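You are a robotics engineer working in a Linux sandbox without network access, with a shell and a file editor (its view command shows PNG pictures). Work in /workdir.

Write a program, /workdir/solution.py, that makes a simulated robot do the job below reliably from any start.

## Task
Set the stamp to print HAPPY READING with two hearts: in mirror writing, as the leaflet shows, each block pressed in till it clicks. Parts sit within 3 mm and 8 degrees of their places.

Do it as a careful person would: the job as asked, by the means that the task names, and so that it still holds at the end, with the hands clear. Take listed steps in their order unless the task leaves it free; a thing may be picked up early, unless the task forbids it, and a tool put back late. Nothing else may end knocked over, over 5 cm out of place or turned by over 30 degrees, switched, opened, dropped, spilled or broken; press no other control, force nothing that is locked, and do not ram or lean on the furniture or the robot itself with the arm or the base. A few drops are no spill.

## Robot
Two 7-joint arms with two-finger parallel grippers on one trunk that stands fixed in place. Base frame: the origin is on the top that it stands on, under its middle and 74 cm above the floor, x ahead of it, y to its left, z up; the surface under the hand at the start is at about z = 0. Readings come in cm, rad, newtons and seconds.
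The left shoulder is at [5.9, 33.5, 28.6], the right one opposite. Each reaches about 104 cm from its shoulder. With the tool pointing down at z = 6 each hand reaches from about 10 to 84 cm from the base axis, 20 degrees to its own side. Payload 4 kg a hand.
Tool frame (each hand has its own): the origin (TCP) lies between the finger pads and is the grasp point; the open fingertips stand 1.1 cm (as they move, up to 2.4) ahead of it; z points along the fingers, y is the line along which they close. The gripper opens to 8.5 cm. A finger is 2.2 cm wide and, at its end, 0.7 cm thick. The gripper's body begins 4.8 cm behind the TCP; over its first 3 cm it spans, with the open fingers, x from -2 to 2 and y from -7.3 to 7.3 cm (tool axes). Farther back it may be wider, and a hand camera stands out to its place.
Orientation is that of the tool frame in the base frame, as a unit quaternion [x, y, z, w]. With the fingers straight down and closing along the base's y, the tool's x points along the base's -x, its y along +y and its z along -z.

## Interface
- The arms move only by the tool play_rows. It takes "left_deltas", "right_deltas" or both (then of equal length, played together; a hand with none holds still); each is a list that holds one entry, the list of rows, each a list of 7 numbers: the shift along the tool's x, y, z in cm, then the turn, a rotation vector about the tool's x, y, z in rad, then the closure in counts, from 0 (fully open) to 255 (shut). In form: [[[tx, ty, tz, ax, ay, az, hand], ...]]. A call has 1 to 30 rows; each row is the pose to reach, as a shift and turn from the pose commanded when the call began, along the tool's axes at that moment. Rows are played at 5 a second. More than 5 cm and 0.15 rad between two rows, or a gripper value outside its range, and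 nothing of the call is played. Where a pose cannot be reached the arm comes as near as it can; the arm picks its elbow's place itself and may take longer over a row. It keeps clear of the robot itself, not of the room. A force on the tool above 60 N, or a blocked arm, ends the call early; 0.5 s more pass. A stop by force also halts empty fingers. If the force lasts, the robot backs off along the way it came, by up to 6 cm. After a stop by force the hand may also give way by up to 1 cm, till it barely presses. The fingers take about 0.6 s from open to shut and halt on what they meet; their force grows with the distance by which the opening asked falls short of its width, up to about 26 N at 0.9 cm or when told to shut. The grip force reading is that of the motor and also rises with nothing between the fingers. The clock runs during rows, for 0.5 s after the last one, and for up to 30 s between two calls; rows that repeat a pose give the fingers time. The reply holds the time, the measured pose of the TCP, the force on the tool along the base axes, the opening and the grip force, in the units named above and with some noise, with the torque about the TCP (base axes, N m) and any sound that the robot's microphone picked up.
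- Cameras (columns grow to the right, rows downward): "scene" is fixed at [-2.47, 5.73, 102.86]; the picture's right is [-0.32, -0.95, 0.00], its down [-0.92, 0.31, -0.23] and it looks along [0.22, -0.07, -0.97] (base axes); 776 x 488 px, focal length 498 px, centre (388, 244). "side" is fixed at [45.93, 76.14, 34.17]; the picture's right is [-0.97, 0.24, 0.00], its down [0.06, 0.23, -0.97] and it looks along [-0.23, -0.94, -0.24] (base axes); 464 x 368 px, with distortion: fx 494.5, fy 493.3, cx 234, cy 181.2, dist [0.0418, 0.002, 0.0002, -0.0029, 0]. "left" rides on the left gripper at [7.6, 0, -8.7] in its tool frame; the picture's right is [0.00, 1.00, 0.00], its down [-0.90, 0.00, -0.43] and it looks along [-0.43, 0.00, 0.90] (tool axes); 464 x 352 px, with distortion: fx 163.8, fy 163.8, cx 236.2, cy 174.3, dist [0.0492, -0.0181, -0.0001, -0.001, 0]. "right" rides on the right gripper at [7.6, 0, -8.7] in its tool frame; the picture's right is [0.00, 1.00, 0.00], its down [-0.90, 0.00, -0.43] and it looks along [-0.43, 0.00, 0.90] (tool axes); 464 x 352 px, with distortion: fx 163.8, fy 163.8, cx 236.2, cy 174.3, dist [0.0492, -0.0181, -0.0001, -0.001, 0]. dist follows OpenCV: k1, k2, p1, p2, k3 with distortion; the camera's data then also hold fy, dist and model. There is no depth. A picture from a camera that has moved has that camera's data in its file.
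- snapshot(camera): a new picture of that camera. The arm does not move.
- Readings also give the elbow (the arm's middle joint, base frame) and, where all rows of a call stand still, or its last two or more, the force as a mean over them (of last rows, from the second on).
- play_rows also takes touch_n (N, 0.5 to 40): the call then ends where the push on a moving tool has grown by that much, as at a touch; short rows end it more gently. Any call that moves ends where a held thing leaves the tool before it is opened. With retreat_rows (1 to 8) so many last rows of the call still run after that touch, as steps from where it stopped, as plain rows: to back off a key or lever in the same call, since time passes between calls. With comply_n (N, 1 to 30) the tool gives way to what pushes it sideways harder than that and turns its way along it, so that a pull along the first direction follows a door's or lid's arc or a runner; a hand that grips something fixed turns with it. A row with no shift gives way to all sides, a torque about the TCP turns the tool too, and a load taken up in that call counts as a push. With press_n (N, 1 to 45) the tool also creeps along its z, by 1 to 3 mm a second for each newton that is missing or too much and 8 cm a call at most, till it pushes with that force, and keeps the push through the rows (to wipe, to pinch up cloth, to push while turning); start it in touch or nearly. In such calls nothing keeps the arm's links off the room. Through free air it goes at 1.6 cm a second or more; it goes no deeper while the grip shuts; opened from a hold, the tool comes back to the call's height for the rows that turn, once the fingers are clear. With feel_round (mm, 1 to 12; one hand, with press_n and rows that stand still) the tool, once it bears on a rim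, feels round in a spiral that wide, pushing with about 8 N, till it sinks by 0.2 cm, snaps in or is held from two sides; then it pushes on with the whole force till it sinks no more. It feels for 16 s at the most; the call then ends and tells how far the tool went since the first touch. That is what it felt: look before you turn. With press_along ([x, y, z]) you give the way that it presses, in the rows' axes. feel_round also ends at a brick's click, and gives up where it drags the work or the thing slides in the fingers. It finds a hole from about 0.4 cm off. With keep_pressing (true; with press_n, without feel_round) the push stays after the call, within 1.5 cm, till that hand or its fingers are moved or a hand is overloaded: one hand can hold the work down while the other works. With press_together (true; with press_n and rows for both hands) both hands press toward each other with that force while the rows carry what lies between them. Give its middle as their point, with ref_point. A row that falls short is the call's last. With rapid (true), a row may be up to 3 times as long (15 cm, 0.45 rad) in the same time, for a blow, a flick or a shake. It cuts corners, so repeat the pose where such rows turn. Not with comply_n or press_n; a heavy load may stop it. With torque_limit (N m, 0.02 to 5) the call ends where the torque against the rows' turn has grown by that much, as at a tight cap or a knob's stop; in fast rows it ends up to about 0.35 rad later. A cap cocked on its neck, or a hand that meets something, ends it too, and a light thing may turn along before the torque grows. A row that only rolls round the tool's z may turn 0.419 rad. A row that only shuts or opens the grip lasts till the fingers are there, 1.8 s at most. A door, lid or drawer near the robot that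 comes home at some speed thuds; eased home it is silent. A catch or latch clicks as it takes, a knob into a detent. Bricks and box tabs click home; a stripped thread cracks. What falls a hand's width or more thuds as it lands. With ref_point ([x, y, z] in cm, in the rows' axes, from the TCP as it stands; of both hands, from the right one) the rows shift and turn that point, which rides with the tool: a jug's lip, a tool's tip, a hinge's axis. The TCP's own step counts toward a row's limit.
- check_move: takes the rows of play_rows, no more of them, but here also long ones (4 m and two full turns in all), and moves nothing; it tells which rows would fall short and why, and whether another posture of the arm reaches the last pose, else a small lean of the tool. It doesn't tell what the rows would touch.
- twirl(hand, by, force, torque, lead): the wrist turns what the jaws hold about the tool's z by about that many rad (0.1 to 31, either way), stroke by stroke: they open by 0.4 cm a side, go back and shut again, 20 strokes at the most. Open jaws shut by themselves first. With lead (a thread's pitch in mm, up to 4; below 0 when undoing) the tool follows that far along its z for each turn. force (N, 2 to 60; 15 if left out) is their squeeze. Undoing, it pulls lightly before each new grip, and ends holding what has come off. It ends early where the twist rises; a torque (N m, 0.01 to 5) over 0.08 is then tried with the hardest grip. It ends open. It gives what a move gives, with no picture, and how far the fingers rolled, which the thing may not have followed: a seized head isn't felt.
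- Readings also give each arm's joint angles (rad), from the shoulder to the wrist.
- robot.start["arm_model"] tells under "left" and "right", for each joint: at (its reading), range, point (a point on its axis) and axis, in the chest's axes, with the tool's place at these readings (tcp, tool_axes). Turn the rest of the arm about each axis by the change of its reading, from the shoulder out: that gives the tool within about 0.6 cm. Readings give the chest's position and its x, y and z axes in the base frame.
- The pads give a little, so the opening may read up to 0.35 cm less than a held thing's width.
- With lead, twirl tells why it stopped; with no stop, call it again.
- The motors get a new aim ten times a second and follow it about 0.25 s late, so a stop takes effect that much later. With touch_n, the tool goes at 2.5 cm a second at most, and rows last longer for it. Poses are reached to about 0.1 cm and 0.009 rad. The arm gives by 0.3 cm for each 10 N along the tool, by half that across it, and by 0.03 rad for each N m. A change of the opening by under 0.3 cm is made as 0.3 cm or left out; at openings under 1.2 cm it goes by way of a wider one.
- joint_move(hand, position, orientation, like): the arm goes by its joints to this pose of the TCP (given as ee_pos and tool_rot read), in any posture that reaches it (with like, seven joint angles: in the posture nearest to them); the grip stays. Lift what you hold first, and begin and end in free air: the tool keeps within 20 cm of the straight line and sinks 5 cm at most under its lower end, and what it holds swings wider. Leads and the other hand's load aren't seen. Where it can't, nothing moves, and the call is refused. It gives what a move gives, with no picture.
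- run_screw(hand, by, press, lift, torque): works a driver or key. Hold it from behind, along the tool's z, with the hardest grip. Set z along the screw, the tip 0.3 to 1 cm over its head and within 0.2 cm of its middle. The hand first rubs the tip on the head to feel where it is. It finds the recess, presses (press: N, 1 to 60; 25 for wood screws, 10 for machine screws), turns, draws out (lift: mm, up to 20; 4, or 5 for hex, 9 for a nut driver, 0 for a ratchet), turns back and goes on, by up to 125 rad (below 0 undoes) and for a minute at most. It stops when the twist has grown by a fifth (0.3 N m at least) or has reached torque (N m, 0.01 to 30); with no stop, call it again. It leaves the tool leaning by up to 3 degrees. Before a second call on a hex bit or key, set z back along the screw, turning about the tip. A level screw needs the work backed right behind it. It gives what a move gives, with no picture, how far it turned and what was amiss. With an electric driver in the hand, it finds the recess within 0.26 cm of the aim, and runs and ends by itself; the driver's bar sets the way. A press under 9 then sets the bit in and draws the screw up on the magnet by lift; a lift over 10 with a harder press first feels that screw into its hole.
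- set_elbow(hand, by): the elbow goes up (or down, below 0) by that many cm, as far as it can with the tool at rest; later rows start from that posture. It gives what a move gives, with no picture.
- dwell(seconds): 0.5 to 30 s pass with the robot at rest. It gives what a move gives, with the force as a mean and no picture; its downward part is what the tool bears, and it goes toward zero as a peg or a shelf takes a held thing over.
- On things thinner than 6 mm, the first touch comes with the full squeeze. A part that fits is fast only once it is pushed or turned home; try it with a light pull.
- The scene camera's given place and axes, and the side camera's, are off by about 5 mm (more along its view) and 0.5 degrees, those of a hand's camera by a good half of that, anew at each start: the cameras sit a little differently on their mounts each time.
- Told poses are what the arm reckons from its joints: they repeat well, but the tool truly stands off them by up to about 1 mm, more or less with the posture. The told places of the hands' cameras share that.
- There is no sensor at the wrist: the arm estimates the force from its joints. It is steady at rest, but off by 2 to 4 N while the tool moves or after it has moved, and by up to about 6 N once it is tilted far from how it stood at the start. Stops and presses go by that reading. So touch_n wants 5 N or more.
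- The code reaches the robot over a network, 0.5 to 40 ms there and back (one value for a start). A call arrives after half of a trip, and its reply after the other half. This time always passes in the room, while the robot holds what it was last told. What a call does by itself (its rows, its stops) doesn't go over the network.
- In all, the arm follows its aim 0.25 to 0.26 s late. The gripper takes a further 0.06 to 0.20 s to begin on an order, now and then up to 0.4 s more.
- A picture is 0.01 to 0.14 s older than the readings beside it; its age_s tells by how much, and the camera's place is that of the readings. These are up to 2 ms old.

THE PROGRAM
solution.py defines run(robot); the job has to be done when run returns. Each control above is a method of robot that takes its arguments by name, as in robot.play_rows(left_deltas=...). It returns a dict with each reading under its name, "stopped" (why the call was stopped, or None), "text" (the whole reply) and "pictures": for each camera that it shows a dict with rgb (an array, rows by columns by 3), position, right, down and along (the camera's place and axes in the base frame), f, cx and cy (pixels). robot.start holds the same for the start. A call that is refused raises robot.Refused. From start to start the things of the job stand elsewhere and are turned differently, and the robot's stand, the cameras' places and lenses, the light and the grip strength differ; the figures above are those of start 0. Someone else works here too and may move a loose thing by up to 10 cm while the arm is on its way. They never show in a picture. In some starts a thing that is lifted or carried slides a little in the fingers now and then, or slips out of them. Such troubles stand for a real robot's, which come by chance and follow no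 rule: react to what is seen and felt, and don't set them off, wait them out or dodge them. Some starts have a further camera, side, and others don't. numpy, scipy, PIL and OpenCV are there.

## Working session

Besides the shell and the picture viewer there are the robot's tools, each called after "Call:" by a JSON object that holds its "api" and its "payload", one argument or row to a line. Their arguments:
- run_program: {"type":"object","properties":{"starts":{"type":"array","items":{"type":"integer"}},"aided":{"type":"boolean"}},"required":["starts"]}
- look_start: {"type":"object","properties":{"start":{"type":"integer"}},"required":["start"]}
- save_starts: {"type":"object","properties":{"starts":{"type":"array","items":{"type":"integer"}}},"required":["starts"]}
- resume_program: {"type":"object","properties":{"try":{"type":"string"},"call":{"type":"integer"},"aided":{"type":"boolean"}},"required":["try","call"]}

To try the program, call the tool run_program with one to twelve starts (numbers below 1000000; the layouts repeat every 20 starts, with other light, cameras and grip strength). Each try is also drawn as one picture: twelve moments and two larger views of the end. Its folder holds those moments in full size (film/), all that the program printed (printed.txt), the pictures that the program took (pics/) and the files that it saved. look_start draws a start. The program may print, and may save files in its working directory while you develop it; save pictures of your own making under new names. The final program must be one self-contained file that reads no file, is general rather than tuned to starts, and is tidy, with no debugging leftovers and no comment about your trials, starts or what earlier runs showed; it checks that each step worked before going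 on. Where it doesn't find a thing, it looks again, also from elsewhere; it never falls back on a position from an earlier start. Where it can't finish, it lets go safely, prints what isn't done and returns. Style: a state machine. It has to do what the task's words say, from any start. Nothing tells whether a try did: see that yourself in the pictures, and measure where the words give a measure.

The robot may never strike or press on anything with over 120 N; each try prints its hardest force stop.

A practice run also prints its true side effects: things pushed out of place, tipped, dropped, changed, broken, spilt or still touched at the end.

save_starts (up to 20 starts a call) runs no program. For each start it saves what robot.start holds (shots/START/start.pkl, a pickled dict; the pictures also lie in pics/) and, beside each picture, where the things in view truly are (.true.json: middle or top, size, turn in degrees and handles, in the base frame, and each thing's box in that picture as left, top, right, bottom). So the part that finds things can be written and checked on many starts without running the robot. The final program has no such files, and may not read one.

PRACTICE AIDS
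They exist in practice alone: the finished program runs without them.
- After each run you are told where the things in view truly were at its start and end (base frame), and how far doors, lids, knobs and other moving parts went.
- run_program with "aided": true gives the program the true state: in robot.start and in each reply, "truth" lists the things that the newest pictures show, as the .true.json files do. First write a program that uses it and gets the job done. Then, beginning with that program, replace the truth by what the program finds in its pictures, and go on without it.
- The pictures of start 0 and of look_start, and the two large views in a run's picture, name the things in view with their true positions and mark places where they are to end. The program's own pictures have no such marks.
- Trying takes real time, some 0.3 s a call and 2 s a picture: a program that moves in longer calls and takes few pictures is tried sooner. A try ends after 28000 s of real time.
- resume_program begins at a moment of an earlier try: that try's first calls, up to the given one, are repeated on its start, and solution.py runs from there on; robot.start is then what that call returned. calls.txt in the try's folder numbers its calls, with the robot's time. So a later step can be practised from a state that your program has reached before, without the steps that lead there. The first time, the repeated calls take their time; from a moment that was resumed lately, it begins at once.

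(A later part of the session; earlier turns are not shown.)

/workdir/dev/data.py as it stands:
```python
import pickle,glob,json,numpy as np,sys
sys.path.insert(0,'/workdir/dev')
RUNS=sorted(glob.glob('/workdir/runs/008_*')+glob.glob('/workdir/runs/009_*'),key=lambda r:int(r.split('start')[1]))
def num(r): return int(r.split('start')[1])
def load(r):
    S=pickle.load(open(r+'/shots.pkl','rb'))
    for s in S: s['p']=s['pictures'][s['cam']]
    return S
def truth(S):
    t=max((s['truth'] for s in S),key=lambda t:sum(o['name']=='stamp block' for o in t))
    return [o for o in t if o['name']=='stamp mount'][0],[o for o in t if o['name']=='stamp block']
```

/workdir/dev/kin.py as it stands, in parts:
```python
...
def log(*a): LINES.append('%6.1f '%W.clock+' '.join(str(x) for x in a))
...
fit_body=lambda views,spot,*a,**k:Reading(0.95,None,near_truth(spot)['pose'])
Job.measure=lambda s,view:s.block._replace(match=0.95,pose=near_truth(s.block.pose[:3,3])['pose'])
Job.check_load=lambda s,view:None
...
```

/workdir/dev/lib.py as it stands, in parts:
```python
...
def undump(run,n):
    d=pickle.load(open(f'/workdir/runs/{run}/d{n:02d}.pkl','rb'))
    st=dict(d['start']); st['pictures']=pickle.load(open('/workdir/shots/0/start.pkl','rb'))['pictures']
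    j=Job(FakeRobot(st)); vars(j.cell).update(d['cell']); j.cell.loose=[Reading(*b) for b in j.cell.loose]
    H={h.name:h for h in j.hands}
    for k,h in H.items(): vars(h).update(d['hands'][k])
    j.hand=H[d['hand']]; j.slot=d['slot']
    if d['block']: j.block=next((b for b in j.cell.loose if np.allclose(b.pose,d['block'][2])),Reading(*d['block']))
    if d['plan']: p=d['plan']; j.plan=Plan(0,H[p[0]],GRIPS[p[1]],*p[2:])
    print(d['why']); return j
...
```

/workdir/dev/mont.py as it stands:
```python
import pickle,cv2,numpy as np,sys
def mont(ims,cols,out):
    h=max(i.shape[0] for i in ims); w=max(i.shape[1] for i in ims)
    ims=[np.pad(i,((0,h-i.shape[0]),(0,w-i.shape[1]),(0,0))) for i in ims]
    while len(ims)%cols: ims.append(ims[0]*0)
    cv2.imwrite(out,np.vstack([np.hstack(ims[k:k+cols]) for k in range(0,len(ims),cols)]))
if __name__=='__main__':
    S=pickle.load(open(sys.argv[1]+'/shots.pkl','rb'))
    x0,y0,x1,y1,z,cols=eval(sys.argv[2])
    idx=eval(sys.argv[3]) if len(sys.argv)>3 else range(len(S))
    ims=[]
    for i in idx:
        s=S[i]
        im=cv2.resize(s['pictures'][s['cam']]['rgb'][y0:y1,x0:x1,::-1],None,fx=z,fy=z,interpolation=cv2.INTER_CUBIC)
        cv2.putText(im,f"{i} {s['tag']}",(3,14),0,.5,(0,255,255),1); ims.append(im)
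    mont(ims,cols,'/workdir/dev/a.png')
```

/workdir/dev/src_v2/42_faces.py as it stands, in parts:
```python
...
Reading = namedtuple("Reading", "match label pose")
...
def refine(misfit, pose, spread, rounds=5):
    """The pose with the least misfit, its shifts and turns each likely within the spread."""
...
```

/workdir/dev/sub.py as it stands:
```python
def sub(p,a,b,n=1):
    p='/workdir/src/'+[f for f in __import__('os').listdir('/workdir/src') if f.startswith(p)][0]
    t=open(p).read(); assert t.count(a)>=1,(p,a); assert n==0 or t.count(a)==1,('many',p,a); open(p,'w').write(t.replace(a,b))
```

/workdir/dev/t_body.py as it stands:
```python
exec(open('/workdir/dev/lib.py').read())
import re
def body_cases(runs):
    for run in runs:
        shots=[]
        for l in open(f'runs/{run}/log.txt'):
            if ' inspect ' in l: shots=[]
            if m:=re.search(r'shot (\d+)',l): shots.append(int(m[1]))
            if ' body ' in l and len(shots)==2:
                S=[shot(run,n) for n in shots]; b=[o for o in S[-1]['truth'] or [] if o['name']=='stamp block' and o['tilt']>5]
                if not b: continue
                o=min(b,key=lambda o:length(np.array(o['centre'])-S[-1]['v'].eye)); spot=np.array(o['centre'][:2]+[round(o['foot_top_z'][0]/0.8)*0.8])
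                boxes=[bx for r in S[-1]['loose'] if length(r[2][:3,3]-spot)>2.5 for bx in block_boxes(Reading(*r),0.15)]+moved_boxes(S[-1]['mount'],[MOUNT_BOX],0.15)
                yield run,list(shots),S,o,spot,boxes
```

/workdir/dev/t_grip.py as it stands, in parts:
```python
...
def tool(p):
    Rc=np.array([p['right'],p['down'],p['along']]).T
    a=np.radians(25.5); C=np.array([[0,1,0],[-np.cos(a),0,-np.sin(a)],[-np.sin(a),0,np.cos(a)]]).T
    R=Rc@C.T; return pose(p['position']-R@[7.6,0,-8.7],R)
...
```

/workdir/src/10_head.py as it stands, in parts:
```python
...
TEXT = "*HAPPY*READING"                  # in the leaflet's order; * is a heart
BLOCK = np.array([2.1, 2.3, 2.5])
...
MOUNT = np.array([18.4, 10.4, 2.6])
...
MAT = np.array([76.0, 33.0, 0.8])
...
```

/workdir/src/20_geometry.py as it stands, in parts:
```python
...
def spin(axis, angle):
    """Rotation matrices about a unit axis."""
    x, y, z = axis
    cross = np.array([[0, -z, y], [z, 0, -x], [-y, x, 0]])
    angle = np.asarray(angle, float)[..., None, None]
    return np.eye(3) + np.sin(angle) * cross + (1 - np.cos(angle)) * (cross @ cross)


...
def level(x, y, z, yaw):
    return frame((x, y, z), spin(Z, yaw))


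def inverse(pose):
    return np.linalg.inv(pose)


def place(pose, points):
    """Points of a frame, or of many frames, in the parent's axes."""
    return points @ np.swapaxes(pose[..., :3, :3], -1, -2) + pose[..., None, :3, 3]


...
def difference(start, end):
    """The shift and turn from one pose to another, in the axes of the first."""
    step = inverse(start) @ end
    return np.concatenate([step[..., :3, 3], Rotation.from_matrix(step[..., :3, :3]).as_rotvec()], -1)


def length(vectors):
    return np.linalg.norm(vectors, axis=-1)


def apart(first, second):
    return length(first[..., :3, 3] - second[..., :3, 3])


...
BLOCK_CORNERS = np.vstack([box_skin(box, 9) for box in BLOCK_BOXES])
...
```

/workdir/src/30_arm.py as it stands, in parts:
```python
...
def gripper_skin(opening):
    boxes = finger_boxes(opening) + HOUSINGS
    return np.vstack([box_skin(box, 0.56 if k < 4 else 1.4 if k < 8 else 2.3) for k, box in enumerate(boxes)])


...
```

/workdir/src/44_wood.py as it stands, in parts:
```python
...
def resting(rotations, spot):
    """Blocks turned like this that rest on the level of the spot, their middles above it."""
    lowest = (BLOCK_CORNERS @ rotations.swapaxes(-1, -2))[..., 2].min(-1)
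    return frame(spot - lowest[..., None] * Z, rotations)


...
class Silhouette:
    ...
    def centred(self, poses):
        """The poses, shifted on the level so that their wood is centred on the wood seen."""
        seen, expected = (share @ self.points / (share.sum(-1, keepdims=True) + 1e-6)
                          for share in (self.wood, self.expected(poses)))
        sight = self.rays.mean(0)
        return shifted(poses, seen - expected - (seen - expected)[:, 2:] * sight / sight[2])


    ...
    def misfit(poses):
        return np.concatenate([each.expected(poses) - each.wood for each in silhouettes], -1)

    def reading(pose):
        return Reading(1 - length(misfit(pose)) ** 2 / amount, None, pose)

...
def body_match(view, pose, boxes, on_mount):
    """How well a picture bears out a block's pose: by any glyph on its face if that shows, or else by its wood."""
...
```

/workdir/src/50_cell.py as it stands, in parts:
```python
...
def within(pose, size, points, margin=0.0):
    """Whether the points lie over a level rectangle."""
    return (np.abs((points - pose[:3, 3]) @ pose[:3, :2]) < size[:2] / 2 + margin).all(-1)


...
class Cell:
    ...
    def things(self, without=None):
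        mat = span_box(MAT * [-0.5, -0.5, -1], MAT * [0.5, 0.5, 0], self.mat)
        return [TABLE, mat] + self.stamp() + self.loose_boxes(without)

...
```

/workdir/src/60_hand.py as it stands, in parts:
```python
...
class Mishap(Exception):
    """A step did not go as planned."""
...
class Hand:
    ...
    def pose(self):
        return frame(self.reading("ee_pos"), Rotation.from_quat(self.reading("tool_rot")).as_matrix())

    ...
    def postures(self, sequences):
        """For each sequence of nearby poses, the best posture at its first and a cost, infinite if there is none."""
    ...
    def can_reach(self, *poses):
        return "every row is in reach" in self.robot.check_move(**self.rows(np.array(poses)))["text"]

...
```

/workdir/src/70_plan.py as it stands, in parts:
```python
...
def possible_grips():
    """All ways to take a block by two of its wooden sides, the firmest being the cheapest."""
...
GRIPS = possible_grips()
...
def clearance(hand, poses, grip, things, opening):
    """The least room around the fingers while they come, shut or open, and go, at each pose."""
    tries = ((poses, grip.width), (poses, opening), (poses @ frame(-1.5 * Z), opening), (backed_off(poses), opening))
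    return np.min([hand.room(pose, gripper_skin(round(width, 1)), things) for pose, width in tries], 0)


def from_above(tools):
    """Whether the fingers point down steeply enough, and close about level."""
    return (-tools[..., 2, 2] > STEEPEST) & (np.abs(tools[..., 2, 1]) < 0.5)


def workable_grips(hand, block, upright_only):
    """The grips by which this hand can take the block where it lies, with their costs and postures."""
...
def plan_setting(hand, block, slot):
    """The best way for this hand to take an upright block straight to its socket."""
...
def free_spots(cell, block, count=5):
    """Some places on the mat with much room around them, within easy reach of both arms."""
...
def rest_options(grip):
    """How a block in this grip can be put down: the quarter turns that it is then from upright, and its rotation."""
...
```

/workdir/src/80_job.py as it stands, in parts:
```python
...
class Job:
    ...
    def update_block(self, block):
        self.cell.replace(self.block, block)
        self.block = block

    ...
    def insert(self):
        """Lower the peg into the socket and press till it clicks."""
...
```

View /workdir/dev/a.png

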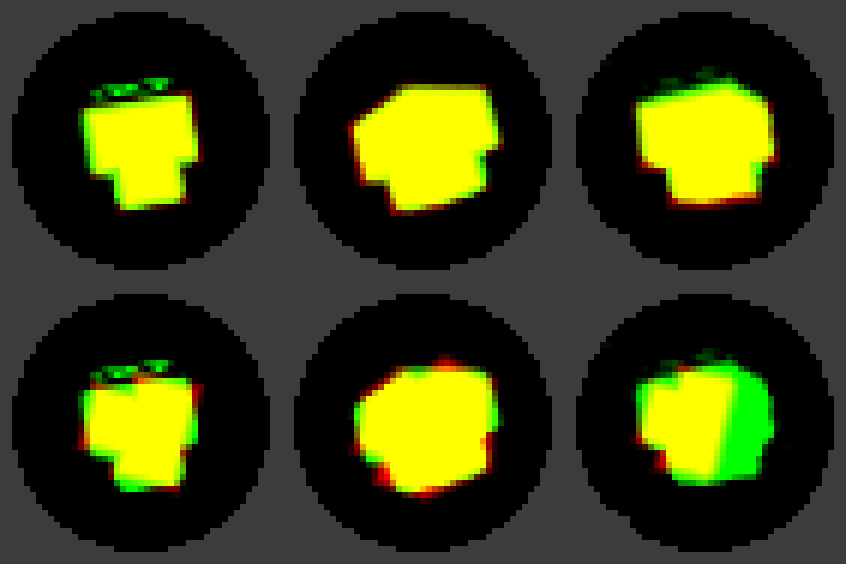

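```bash
cd /workdir && cat > /tmp/e.py <<'E'
import sys,re; sys.path.insert(0,'/workdir/dev')
from sub import sub
sub('44','''        poses = silhouettes[0].centred(resting(spin(Z, np.radians(np.arange(0, 360, 18))) @ rest, spot))
        fits.append(reading(refine(misfit, poses[length(misfit(poses)).argmin()], [1, 1, 0, 0, 0, 1], 4)))
    best = max(fits, key=lambda fit: fit.match)
    if best.match < 0.9 and len(views) > 1:
        leaning = [reading(refine(misfit, fit.pose, [1, 1, 0.5, 0.5, 0.5, 1], 8)) for fit in fits]
        best = max([best] + leaning, key=lambda fit: fit.match + 0.04 * (fit is best))
    return best''','''        poses = resting(spin(Z, np.radians(np.arange(0, 360, 18))) @ rest, spot)
        poses = np.mean([each.centred(poses) for each in silhouettes], 0)
        misses = length(misfit(poses))
        dips = np.flatnonzero((misses <= np.roll(misses, 1)) & (misses <= np.roll(misses, -1)))
        fits += [reading(refine(misfit, poses[k], [1, 1, 0, 0, 0, 1], 4)) for k in sorted(dips, key=misses.item)[:3]]
    fits.sort(key=lambda fit: -fit.match)
    if fits[0].match > 0.9:
        return fits[0]
    leaning = [reading(refine(misfit, fit.pose, [1, 1, 0.5, 0.5, 0.5, 1], 8)) for fit in fits[:10]]
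    return max(fits[:1] + leaning, key=lambda fit: fit.match + 0.04 * (fit is fits[0]))''')
sub('80','''            if len(self.views) > 1:
                point = self.block.pose[:3, 3]
                support = cell.support(point)
                body = fit_body(self.views, point * [1, 1, 0] + support * Z, self.others(0.15), support > MAT[2])
                log('  body %.2f tilt %.0f' % (body.match, np.degrees(np.arccos(np.clip(body.pose[2, 2], -1, 1)))), body.pose[:3, 3])  #DBG
                if body.match > (0.88 if len(self.views) < 3 else 0.7):
                    self.update_block(body)
                    break
        else:
            self.update_block(None)
            raise Mishap("what looked like a block is none")
''','''        else:
            body = self.fit_chosen_body(self.views)
            self.update_block(body if body.match > 0.7 else None)
            if self.block is None:
                raise Mishap("what looked like a block is none")
''')
sub('80','''    def inspect(self):''','''    def fit_chosen_body(self, views):
        """The pose of the chosen block by its wood; it matches no better than the last picture bears it out."""
        point = self.block.pose[:3, 3]
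        support, others = self.cell.support(point), self.others(0.15)
        body = fit_body(views, point * [1, 1, 0] + support * Z, others, support > MAT[2])
        log('  body %.2f tilt %.0f' % (body.match, np.degrees(np.arccos(np.clip(body.pose[2, 2], -1, 1)))), body.pose[:3, 3])  #DBG
        return body._replace(match=min(body.match, body_match(views[-1], body.pose, others, support > MAT[2])))

    def inspect(self):''')
sub('80','''        """The chosen block by the earlier pictures and this one; one that is not upright is only checked."""''','''        """The chosen block by the earlier pictures and this one."""''')
sub('80','''            on_mount = self.cell.support(block.pose[:3, 3]) > MAT[2]
            return block._replace(match=body_match(view, block.pose, self.others(0.15), on_mount))
''','''            body = self.fit_chosen_body(views)
            agrees = body.pose[:3, 2] @ block.pose[:3, 2] > 0.97 and apart(body.pose, block.pose) < 0.35
            return block._replace(match=body.match) if agrees else body
''')
sub('80','''        if clearance(hand, tool[None], grip, self.cell.things(self.block), grip.opening)[0] < 0.05 or not hand.can_reach(tool):
            return self.decide
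        return self.grasp''','''        as_planned = length(difference(planned.pose, block.pose)[3:]) < 0.2 and hand.can_reach(tool)
        room = clearance(hand, tool[None], grip, self.cell.things(self.block), grip.opening)[0]
        return self.grasp if as_planned and room > 0.05 else self.decide''')
sub('80','''        if reading.match < 0.7 or length(shift)''','''        if reading.match < 0.62 or length(shift)''')
E
python3 /tmp/e.py; sed -i 's/^Job.measure=/body_match=lambda *a:1\nJob.measure=/' dev/kin.py; cat > /tmp/t.py <<'E'
exec(open('/workdir/dev/t_body.py').read())
for run,ns,S,o,spot,boxes in body_cases(['012_start%d'%k for k in (0,1,4)]+['014_start3','014_start5']):
    if ns[0] in (54,56,58,67,70): continue
    print(run,ns,o['tilt'],end=' ')
    for d in ([0.3,-0.2,0],[0,0.5,0],[-0.5,0,0]):
        t=time.process_time(); f=fit_body([s['v'] for s in S],spot+d,boxes); print('| %.2f t%.0f a%4.0f e%.2f'%(f.match,np.degrees(np.arccos(np.clip(f.pose[2,2],-1,1))),np.degrees(np.arctan2(f.pose[1,2],f.pose[0,2])),length(f.pose[:3,3]-o['centre'])),end=' ')
    print(['%.2f'%body_match(s['v'],f.pose,boxes,False) for s in S],'%.1f s'%(time.process_time()-t))
E
python3 /tmp/t.py; cat /tmp/k3.txt | tail -n +10
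```

```text
012_start0 [78, 79] 60 | 0.97 t60 a-179 e0.10 | 0.97 t60 a-179 e0.10 | 0.97 t60 a-179 e0.10 ['0.98', '0.98'] 0.4 s
012_start0 [82, 83] 90 | 0.81 t77 a 152 e0.44 | 0.92 t90 a 148 e0.13 | 0.83 t77 a 152 e0.45 ['0.96', '0.87'] 1.0 s
012_start0 [86, 87] 90 | 0.95 t90 a 150 e0.10 | 0.95 t90 a 150 e0.10 | 0.95 t90 a 150 e0.10 ['0.98', '0.97'] 0.4 s
012_start1 [51, 52] 90 | 0.97 t90 a-177 e0.08 | 0.97 t90 a-177 e0.08 | 0.97 t90 a-177 e0.08 ['0.98', '0.98'] 0.4 s
012_start1 [55, 56] 90 | 0.95 t90 a-119 e0.11 | 0.95 t90 a-119 e0.11 | 0.95 t90 a-119 e0.10 ['0.98', '0.97'] 0.4 s
012_start1 [59, 60] 90 | 0.94 t90 a  51 e0.06 | 0.94 t90 a  51 e0.07 | 0.94 t90 a  51 e0.06 ['0.98', '0.97'] 0.4 s
012_start4 [52, 53] 90 | 0.94 t90 a-168 e0.06 | 0.94 t90 a-169 e0.06 | 0.94 t90 a-168 e0.06 ['0.94', '0.99'] 0.4 s
012_start4 [60, 61] 90 | 0.94 t90 a-168 e0.07 | 0.94 t90 a-169 e0.07 | 0.95 t90 a-168 e0.07 ['0.95', '0.99'] 0.4 s
012_start4 [64, 65] 90 | 0.94 t90 a-166 e0.05 | 0.93 t90 a-165 e0.05 | 0.94 t90 a-166 e0.05 ['0.99', '0.93'] 0.4 s
012_start4 [73, 74] 90 | 0.93 t90 a-166 e0.05 | 0.94 t90 a-166 e0.05 | 0.93 t90 a-166 e0.05 ['0.98', '0.93'] 0.5 s
012_start4 [79, 80] 90 | 0.95 t90 a 151 e0.14 | 0.95 t90 a 151 e0.14 | 0.95 t90 a 151 e0.14 ['0.96', '0.98'] 0.4 s
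014_start3 [43, 44] 90 | 0.92 t90 a-177 e0.08 | 0.92 t90 a-177 e0.08 | 0.92 t90 a-177 e0.08 ['0.96', '0.96'] 0.4 s
014_start3 [80, 81] 180 | 0.98 t180 a  84 e0.09 | 0.98 t180 a  84 e0.09 | 0.98 t180 a -96 e0.09 ['0.99', '0.99'] 0.4 s
014_start3 [84, 85] 90 | 0.95 t90 a -30 e0.08 | 0.96 t90 a -30 e0.08 | 0.95 t90 a -30 e0.08 ['0.98', '0.97'] 0.4 s
014_start5 [41, 42] 90 | 0.95 t90 a-171 e0.11 | 0.95 t90 a-171 e0.11 | 0.95 t90 a-171 e0.11 ['0.95', '0.99'] 0.4 s
9 1 seated 14 clock 522 cpu 35 swings 9 stages 4 hits [] {}
10 1 seated 14 clock 398 cpu 13 swings 0 stages 1 hits [] {}
11 1 seated 14 clock 446 cpu 38 swings 8 stages 4 hits [] {}
12 1 seated 14 clock 509 cpu 28 swings 318 stages 3 hits [] {}
13 1 seated 14 clock 478 cpu 30 swings 1516 stages 2 hits [] {}
14 1 seated 14 clock 471 cpu 27 swings 6 stages 3 hits [] {}
15 1 seated 14 clock 410 cpu 26 swings 4 stages 2 hits [] {}
16 1 seated 14 clock 447 cpu 40 swings 3 stages 4 hits [] {}
17 1 seated 14 clock 476 cpu 44 swings 9 stages 4 hits [] {}
18 1 seated 14 clock 491 cpu 49 swings 303 stages 6 hits [] {}
19 1 seated 14 clock 462 cpu 28 swings 9 stages 4 hits [] {}
0 2 seated 13 clock 517 cpu 30 swings 8 stages 1 hits [] {'decide: there is no way to take the block': 14}
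1 2 seated 14 clock 456 cpu 30 swings 6 stages 4 hits [] {}
2 2 seated 14 clock 454 cpu 25 swings 6 stages 3 hits [] {}
3 2 seated 14 clock 476 cpu 28 swings 3 stages 4 hits [] {}
4 2 seated 14 clock 469 cpu 38 swings 206 stages 4 hits [] {}
5 2 seated 14 clock 468 cpu 19 swings 22 stages 2 hits [] {}
6 2 seated 14 clock 495 cpu 42 swings 11 stages 6 hits [] {}
7 2 seated 14 clock 510 cpu 30 swings 17 stages 5 hits [] {}
8 2 seated 14 clock 463 cpu 31 swings 0 stages 4 hits [] {}
9 2 seated 14 clock 463 cpu 36 swings 2 stages 4 hits [] {}
10 2 seated 14 clock 399 cpu 15 swings 6 stages 1 hits [] {}
11 2 seated 14 clock 402 cpu 30 swings 2 stages 2 hits [] {}
12 2 seated 14 clock 444 cpu 27 swings 7 stages 3 hits [] {}
13 2 seated 14 clock 556 cpu 35 swings 321 stages 3 hits [] {}
14 2 seated 14 clock 453 cpu 28 swings 5 stages 3 hits [] {}
15 2 seated 14 clock 391 cpu 21 swings 4 stages 1 hits [] {}
```

```bash
cd /workdir && cat > /tmp/e.py <<'E'
import sys,re; sys.path.insert(0,'/workdir/dev')
from sub import sub
sub('44','''    def reading(pose):
        return Reading(1 - length(misfit(pose)) ** 2 / amount, None, pose)
''','''    def reading(pose):
        sunk = max(0, spot[2] - 0.1 - place(pose, BLOCK_CORNERS)[:, 2].min())
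        return Reading(1 - length(misfit(pose)) ** 2 / amount - 0.3 * sunk, None, pose)
''')
sub('70','''GRIPS = possible_grips()
GRIP_TOOLS = np.array([grip.tool for grip in GRIPS])
''','''GRIPS = possible_grips()
SETTING_GRIPS = [grip for grip in GRIPS if grip.angle == 0 and grip.axis is Y]


def rough_grips(block):
    """Grips that take no heed of how the block is turned; it may turn as the fingers shut."""
    turns = [inverse(block.pose) @ level(*block.pose[:3, 3], yaw) for yaw in np.radians([0, 30, 60])]
    return [grip._replace(tool=turn @ grip.tool, axis=None, opening=4.8)
            for turn in turns for grip in GRIPS if grip.opening > grip.width + 1]
''')
sub('70','''def workable_grips(hand, block, upright_only):
    """The grips by which this hand can take the block where it lies, with their costs and postures."""
    tools = block.pose @ GRIP_TOOLS
''','''def workable_grips(hand, block, grips):
    """Those of the grips by which this hand can take the block where it lies, with their costs and postures."""
    tools = block.pose @ [grip.tool for grip in grips]
''')
sub('70','''        if not upright_only or (GRIPS[k].angle == 0 and GRIPS[k].axis is Y):
            kinds.setdefault((*tools[k, :3, :3].round(3).ravel(), GRIPS[k].opening), []).append(k)
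''','''        kinds.setdefault((*tools[k, :3, :3].round(3).ravel(), grips[k].opening), []).append(k)
''')
sub('70','tools[members], GRIPS[members[0]]','tools[members], grips[members[0]]')
sub('70','(cost[n] + GRIPS[k].cost, GRIPS[k], postures[0])','(cost[n] + grips[k].cost, grips[k], postures[0])')
sub('70','workable_grips(hand, block, True)','workable_grips(hand, block, SETTING_GRIPS)')
sub('70','''def rest_options(grip):
    """How a block in this grip can be put down: the quarter turns that it is then from upright, and its rotation."""
    for quarters in (0, 1, -1, 2):
        rotation = spin(grip.axis, quarters * np.pi / 2)
        tool = resting(rotation, np.zeros(3)) @ grip.tool
        if from_above(tool) and place(tool, gripper_skin(round(grip.width, 1)))[:, 2].min() > 0.2:
            yield abs(quarters), rotation, tool


def plan_staging(hand, block):
    """The best way for this hand to move a block to a free place, as near to upright as it can."""
    moves, spots = [], free_spots(hand.cell, block)
    for cost, grip, posture in workable_grips(hand, block, False):
        moves += [(cost + 12 * quarters + 3 * (1 + tool[2, 2]), grip, posture, rotation)
                  for quarters, rotation, tool in rest_options(grip)]
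''','''def rest_options(block, grip):
    """How the block can be put down from this grip: its rotation, and a cost that grows the less upright it is."""
    for rotation in block.pose[None, :3, :3] if grip.axis is None else spin(grip.axis, np.arange(4) * np.pi / 2):
        tool = resting(rotation, np.zeros(3)) @ grip.tool
        if from_above(tool) and place(tool, gripper_skin(round(grip.width, 1)))[:, 2].min() > 0.15:
            yield rotation, 12 * (1 - rotation[2, 2]) + 3 * (1 + tool[2, 2])


def plan_staging(hand, block, grips):
    """The best way for this hand to move a block to a free place, as near to upright as it can."""
    moves, spots = [], free_spots(hand.cell, block)
    for cost, grip, posture in workable_grips(hand, block, grips):
        moves += [(cost + rest_cost, grip, posture, rotation) for rotation, rest_cost in rest_options(block, grip)]
''')
sub('70','''    return np.min(costs, 0).clip(0, 20)''','''    return np.min(costs + [np.full(len(poses), 20)], 0)''')
sub('80','''        for wanted in (True, False):
            if wanted and block.label != TEXT[self.slot]:
                continue
            plans = [plan_setting(hand, block, self.slot) if wanted else plan_staging(hand, block) for hand in self.hands]
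            if any(plans):
                return min(filter(None, plans), key=lambda plan: plan.cost + 1.5 * (plan.hand is not self.hand))
        return None
''','''        def best(plans):
            return min(filter(None, plans), key=lambda plan: plan.cost + 1.5 * (plan.hand is not self.hand), default=None)

        plan = best(plan_setting(hand, block, self.slot) for hand in self.hands if block.label == TEXT[self.slot])
        if plan is None or plan.cost > 18:
            plan = best([plan] + [plan_staging(hand, block, GRIPS) for hand in self.hands])
        return plan or best(plan_staging(hand, block, rough_grips(block)) for hand in self.hands)
''')
sub('80','''        on_mount = [block for block in cell.loose if within(cell.mount, MOUNT, block.pose[:3, 3], 0.3)]
''','''        hindering = [block for block in cell.loose if self.is_in_the_way(block)]
''')
sub('80','''(on_mount or wanted or unread):''','''(hindering or wanted or unread):''')
sub('80','''min(on_mount or wanted or unread,''','''min(hindering or wanted or unread,''')
sub('80','''    def best_plan(''','''    def is_in_the_way(self, block):
        return (within(self.cell.mount, MOUNT, block.pose[:3, 3], 0.3)
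                or any(slot == self.slot and apart(block.pose, pose) < 1.5 for slot, pose in self.hindrances))

    def best_plan(''')
sub('80','''and not within(cell.mount, MOUNT, self.block.pose[:3, 3], 0.3):''','''and not self.is_in_the_way(self.block):''')
sub('80','''        """Plan the grip; where there is none, clear the nearest neighbour away first."""''','''        """Plan the grip; where there is none, the neighbours are to be cleared away first."""''')
sub('80','''        raise Mishap("there is no way to take the block")''','''        self.hindrances += [(self.slot, other.pose) for other in self.cell.loose if 0 < apart(other.pose, self.block.pose) < 6]
        raise Mishap("there is no way to take the block")''')
sub('80','''        self.search_eyes = []  ''','''        self.hindrances = []             # sockets, and the poses of blocks in the way of the one for each
        self.search_eyes = []  ''')
sub('80','''        if abs(hand.width - BLOCK[:2].mean()) > 0.4:''','''        if not 1.8 < hand.width < (3.7 if grip.axis is None else 2.6):''')
sub('80','''        cell, self.views = self.cell, []
        plan = self.best_plan(self.block) if self.block.label else None''','''        self.views = []
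        plan = self.best_plan(self.block) if self.block.label else None''')
sub('15','''[g is job.plan.grip for g in GRIPS].index(True),''','''tuple(job.plan.grip),''')
E
python3 /tmp/e.py; sed -i 's/GRIPS\[p\[1\]\]/Grip(*p[1])/' dev/lib.py; pkill -f dev/kin.py; tail -n +37 /tmp/k3.txt; python3 dev/kin.py "[0]" "[1,2]"; cat dev/build.py
```

```text
16 2 seated 14 clock 386 cpu 29 swings 0 stages 2 hits [] {}
17 2 seated 14 clock 457 cpu 20 swings 7 stages 2 hits [] {'carry: the right hand has no free way': 1}
0 1 seated 14 clock 520 cpu 41 swings 2 stages 4 hits [] {'grasp: the fingers did not close on the block': 2}
0 2 seated 14 clock 508 cpu 31 swings 9 stages 3 hits [] {'grasp: the fingers did not close on the block': 1}
import sys,glob
args=[a for a in sys.argv[1:] if a!='final']
text=''.join(open(p).read() for p in args or sorted(glob.glob('/workdir/src/*.py')))
if 'final' in sys.argv: text=''.join(l for l in text.splitlines(True) if '#DBG' not in l)
open('/workdir/solution.py','w').write(text)
```

```bash
cd /workdir && ls && wc -l src/* && python3 dev/build.py && wc solution.py && cat src/10_head* src/15_dbg* src/20_geometry*
```

```text
dev
pics
runs
shots
solution.py
src
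start0
   32 src/10_head.py
   16 src/15_dbg.py
  137 src/20_geometry.py
  118 src/30_arm.py
  101 src/40_view.py
  142 src/42_faces.py
  105 src/43_mount.py
  104 src/44_wood.py
  186 src/50_cell.py
  306 src/60_hand.py
  153 src/70_plan.py
  492 src/80_job.py
 1892 total
 1892 11475 97474 solution.py
"""Set the greeting stamp to print HAPPY READING with two hearts.

The hands' cameras find and read the blocks. In the leaflet's order each block is
picked, stood upright first where need be, set in its socket and pressed till it clicks.
Lengths are in cm; a pose is a 4 x 4 matrix in the base frame.
"""
import functools
import itertools
from collections import Counter, namedtuple

import cv2
import numpy as np
from scipy.optimize import least_squares
from scipy.spatial.transform import Rotation

# The kit. A block's frame lies in its middle: z out of its face, y to the top of its glyph.
# The mount's frame lies in the middle of its top, with the axes of a block that is set in it.
TEXT = "*HAPPY*READING"                  # in the leaflet's order; * is a heart
BLOCK = np.array([2.1, 2.3, 2.5])
PEG = np.array([1.3, 1.6, 0.8])
BODY_MIDDLE = np.array([0.0, 0.0, PEG[2] / 2])
MOUNT = np.array([18.4, 10.4, 2.6])
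SOCKET = np.array([1.37, 1.67])
SOCKETS = np.array([[(3 - k) * 2.25, y, 0.0] for y in (2.5, -2.5) for k in range(7)])
SEAT_HEIGHT = BLOCK[2] / 2 - PEG[2]
MAT = np.array([76.0, 33.0, 0.8])
MAT_COLOUR = np.array([-0.26, 0.0, 0.24])    # logarithms of red, green and blue, less that of green
MOUNT_TOP = MAT[2] + MOUNT[2]

X, Y, Z = np.eye(3)
TOOL_DOWN = np.diag([-1.0, 1.0, -1.0])
FULLY_OPEN = 8.5
import pickle, time  #DBG
np.set_printoptions(precision=2, suppress=True, linewidth=170)  #DBG
LOG, SHOTS, CELL = [], [], []  #DBG
def log(*a):  #DBG
    open('log.txt', 'a').write('%6.1f ' % (CELL[0].readings['clock'] if CELL else 0) + ' '.join(str(x) for x in a) + '\n')  #DBG
def record(hand, reply):  #DBG
    c = hand.cell; p = dict(reply['pictures'][hand.name]); rgb = p.pop('rgb'); n = len(SHOTS)  #DBG
    cv2.imwrite('s%03d.png' % n, rgb[:, :, ::-1]); SHOTS.append(1); log('  shot', n)  #DBG
    pickle.dump(dict(cam=hand.name, p=p, pose=hand.pose, width=hand.width, camera=hand.camera, cast=hand.cast, load=hand.load, mat=c.mat, mount=c.mount, seated=set(c.seated), loose=[tuple(b) for b in c.loose], joints={h.name: h.joints for h in (hand, hand.other)}, truth=reply.get('truth')), open('s%03d.pkl' % n, 'wb'))  #DBG
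def dump(job, why):  #DBG
    plain = lambda o, skip: {k: v for k, v in vars(o).items() if k not in skip}  #DBG
    cell = plain(job.cell, ('blue', 'footings')); cell['readings'] = {k: v for k, v in cell['readings'].items() if k != 'pictures'}; cell['loose'] = [tuple(b) for b in cell['loose']]  #DBG
    plan = job.plan and (job.plan.hand.name, tuple(job.plan.grip), job.plan.posture, job.plan.in_seat, job.plan.rest)  #DBG
    SHOTS_D.append(1); log('  dump', len(SHOTS_D))  #DBG
    pickle.dump(dict(why=why, cell=cell, hands={h.name: plain(h, ('robot', 'cell', 'arm', 'other')) for h in job.hands}, hand=job.hand.name, slot=job.slot, block=job.block and tuple(job.block), plan=plan, start={k: v for k, v in job.robot.start.items() if k != 'pictures'}), open('d%02d.pkl' % len(SHOTS_D), 'wb'))  #DBG
SHOTS_D = []  #DBG


# ---------------------------------------------------------------- geometry

Box = namedtuple("Box", "pose half rounding", defaults=[0.0])


def spin(axis, angle):
    """Rotation matrices about a unit axis."""
    x, y, z = axis
    cross = np.array([[0, -z, y], [z, 0, -x], [-y, x, 0]])
    angle = np.asarray(angle, float)[..., None, None]
    return np.eye(3) + np.sin(angle) * cross + (1 - np.cos(angle)) * (cross @ cross)


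def frame(position=(0, 0, 0), rotation=np.eye(3)):
    position = np.asarray(position, float)
    pose = np.zeros(np.broadcast_shapes(position.shape[:-1], rotation.shape[:-2]) + (4, 4))
    pose[..., :3, :3], pose[..., :3, 3], pose[..., 3, 3] = rotation, position, 1
    return pose


def level(x, y, z, yaw):
    return frame((x, y, z), spin(Z, yaw))


def inverse(pose):
    return np.linalg.inv(pose)


def place(pose, points):
    """Points of a frame, or of many frames, in the parent's axes."""
    return points @ np.swapaxes(pose[..., :3, :3], -1, -2) + pose[..., None, :3, 3]


def shifted(pose, shift):
    return frame(shift) @ pose


def nudged(pose, step):
    """The pose after a shift and a turn about its own origin, both in the parent's axes."""
    step = np.asarray(step, float)
    turn = Rotation.from_rotvec(step[..., 3:]).as_matrix()
    return frame(pose[..., :3, 3] + step[..., :3], turn @ pose[..., :3, :3])


def difference(start, end):
    """The shift and turn from one pose to another, in the axes of the first."""
    step = inverse(start) @ end
    return np.concatenate([step[..., :3, 3], Rotation.from_matrix(step[..., :3, :3]).as_rotvec()], -1)


def length(vectors):
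    return np.linalg.norm(vectors, axis=-1)


def apart(first, second):
    return length(first[..., :3, 3] - second[..., :3, 3])


def yaw_of(pose):
    return np.arctan2(pose[..., 1, 0], pose[..., 0, 0])


def wrapped(angle, period=2 * np.pi):
    return (angle + period / 2) % period - period / 2


def straight(start, end, step=4.5, turn=0.14):
    """Poses on the straight way between two, without the first."""
    shift, rotation = np.split(difference(start, end), 2)
    count = int(max(1, np.ceil(length(shift) / step), np.ceil(length(rotation) / turn)))
    share = np.arange(1, count + 1)[:, None] / count
    return start @ frame(share * shift, Rotation.from_rotvec(share * rotation).as_matrix())


def span_box(low, high, pose=np.eye(4), rounding=0.0):
    low, high = np.minimum(low, high), np.maximum(low, high)
    return Box(pose @ frame((low + high) / 2), (high - low) / 2, rounding)


def rod(start, end, radius):
    start, end = np.asarray(start, float), np.asarray(end, float)
    turn = Rotation.align_vectors([end - start], [Z])[0].as_matrix()
    return Box(frame((start + end) / 2, turn), Z * length(end - start) / 2, radius)


def moved_boxes(pose, boxes, rounding=0.0):
    return [Box(pose @ box.pose, box.half, box.rounding + rounding) for box in boxes]


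def box_skin(box, spacing):
    """Points all over the surface of a box."""
    axes = [np.linspace(-half, half, int(np.ceil(2 * half / spacing)) + 1) for half in box.half]
    points = np.array(list(itertools.product(*axes)))
    return place(box.pose, points[np.isclose(np.abs(points), box.half).any(1)])


def gap(points, boxes, most=5.0):
    """The distance of each point from the nearest box, below zero inside of one."""
    flat = points.reshape(-1, 3)
    result = np.full(len(flat), most)
    for box in boxes:
        reach = np.abs(box.pose[:3, :3]) @ box.half + box.rounding + most
        near = np.flatnonzero(np.abs(flat[:, 2] - box.pose[2, 3]) < reach[2])
        for axis in (1, 0):
            near = near[np.abs(flat[near, axis] - box.pose[axis, 3]) < reach[axis]]
        out = np.abs((flat[near] - box.pose[:3, 3]) @ box.pose[:3, :3]) - box.half
        distance = length(np.maximum(out, 0)) + np.minimum(out.max(1), 0) - box.rounding
        result[near] = np.minimum(result[near], distance)
    return result.reshape(points.shape[:-1])


def hidden(eye, points, boxes):
    """Whether a box stands between the eye and each point."""
    result = np.zeros(points.shape[:-1], bool)
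    for box in boxes:
        origin = (eye - box.pose[:3, 3]) @ box.pose[:3, :3]
        rays = (points - eye) @ box.pose[:3, :3] + 1e-9
        half = box.half + box.rounding
        first, second = (-half - origin) / rays, (half - origin) / rays
        enter, leave = np.minimum(first, second).max(-1), np.maximum(first, second).min(-1)
        result |= (enter < leave) & (enter < 1) & (leave > 0)
    return result


BODY = span_box(-BLOCK / 2 + Z * PEG[2], BLOCK / 2)
BLOCK_BOXES = [BODY, Box(frame(Z * (PEG[2] - BLOCK[2]) / 2), PEG / 2)]
BLOCK_CORNERS = np.vstack([box_skin(box, 9) for box in BLOCK_BOXES])
BLOCK_SKIN = np.vstack([box_skin(box, 1.2) for box in BLOCK_BOXES])
MOUNT_BOX = Box(frame(-Z * MOUNT[2] / 2), MOUNT / 2)
SEATS = frame(SOCKETS + SEAT_HEIGHT * Z)
TABLE = span_box((-200, -200, -50), (200, 200, 0))


def seated_boxes(mount, slots, rounding=0.0):
    return [Box(mount @ SEATS[slot] @ BODY.pose, BODY.half, rounding) for slot in slots]
```

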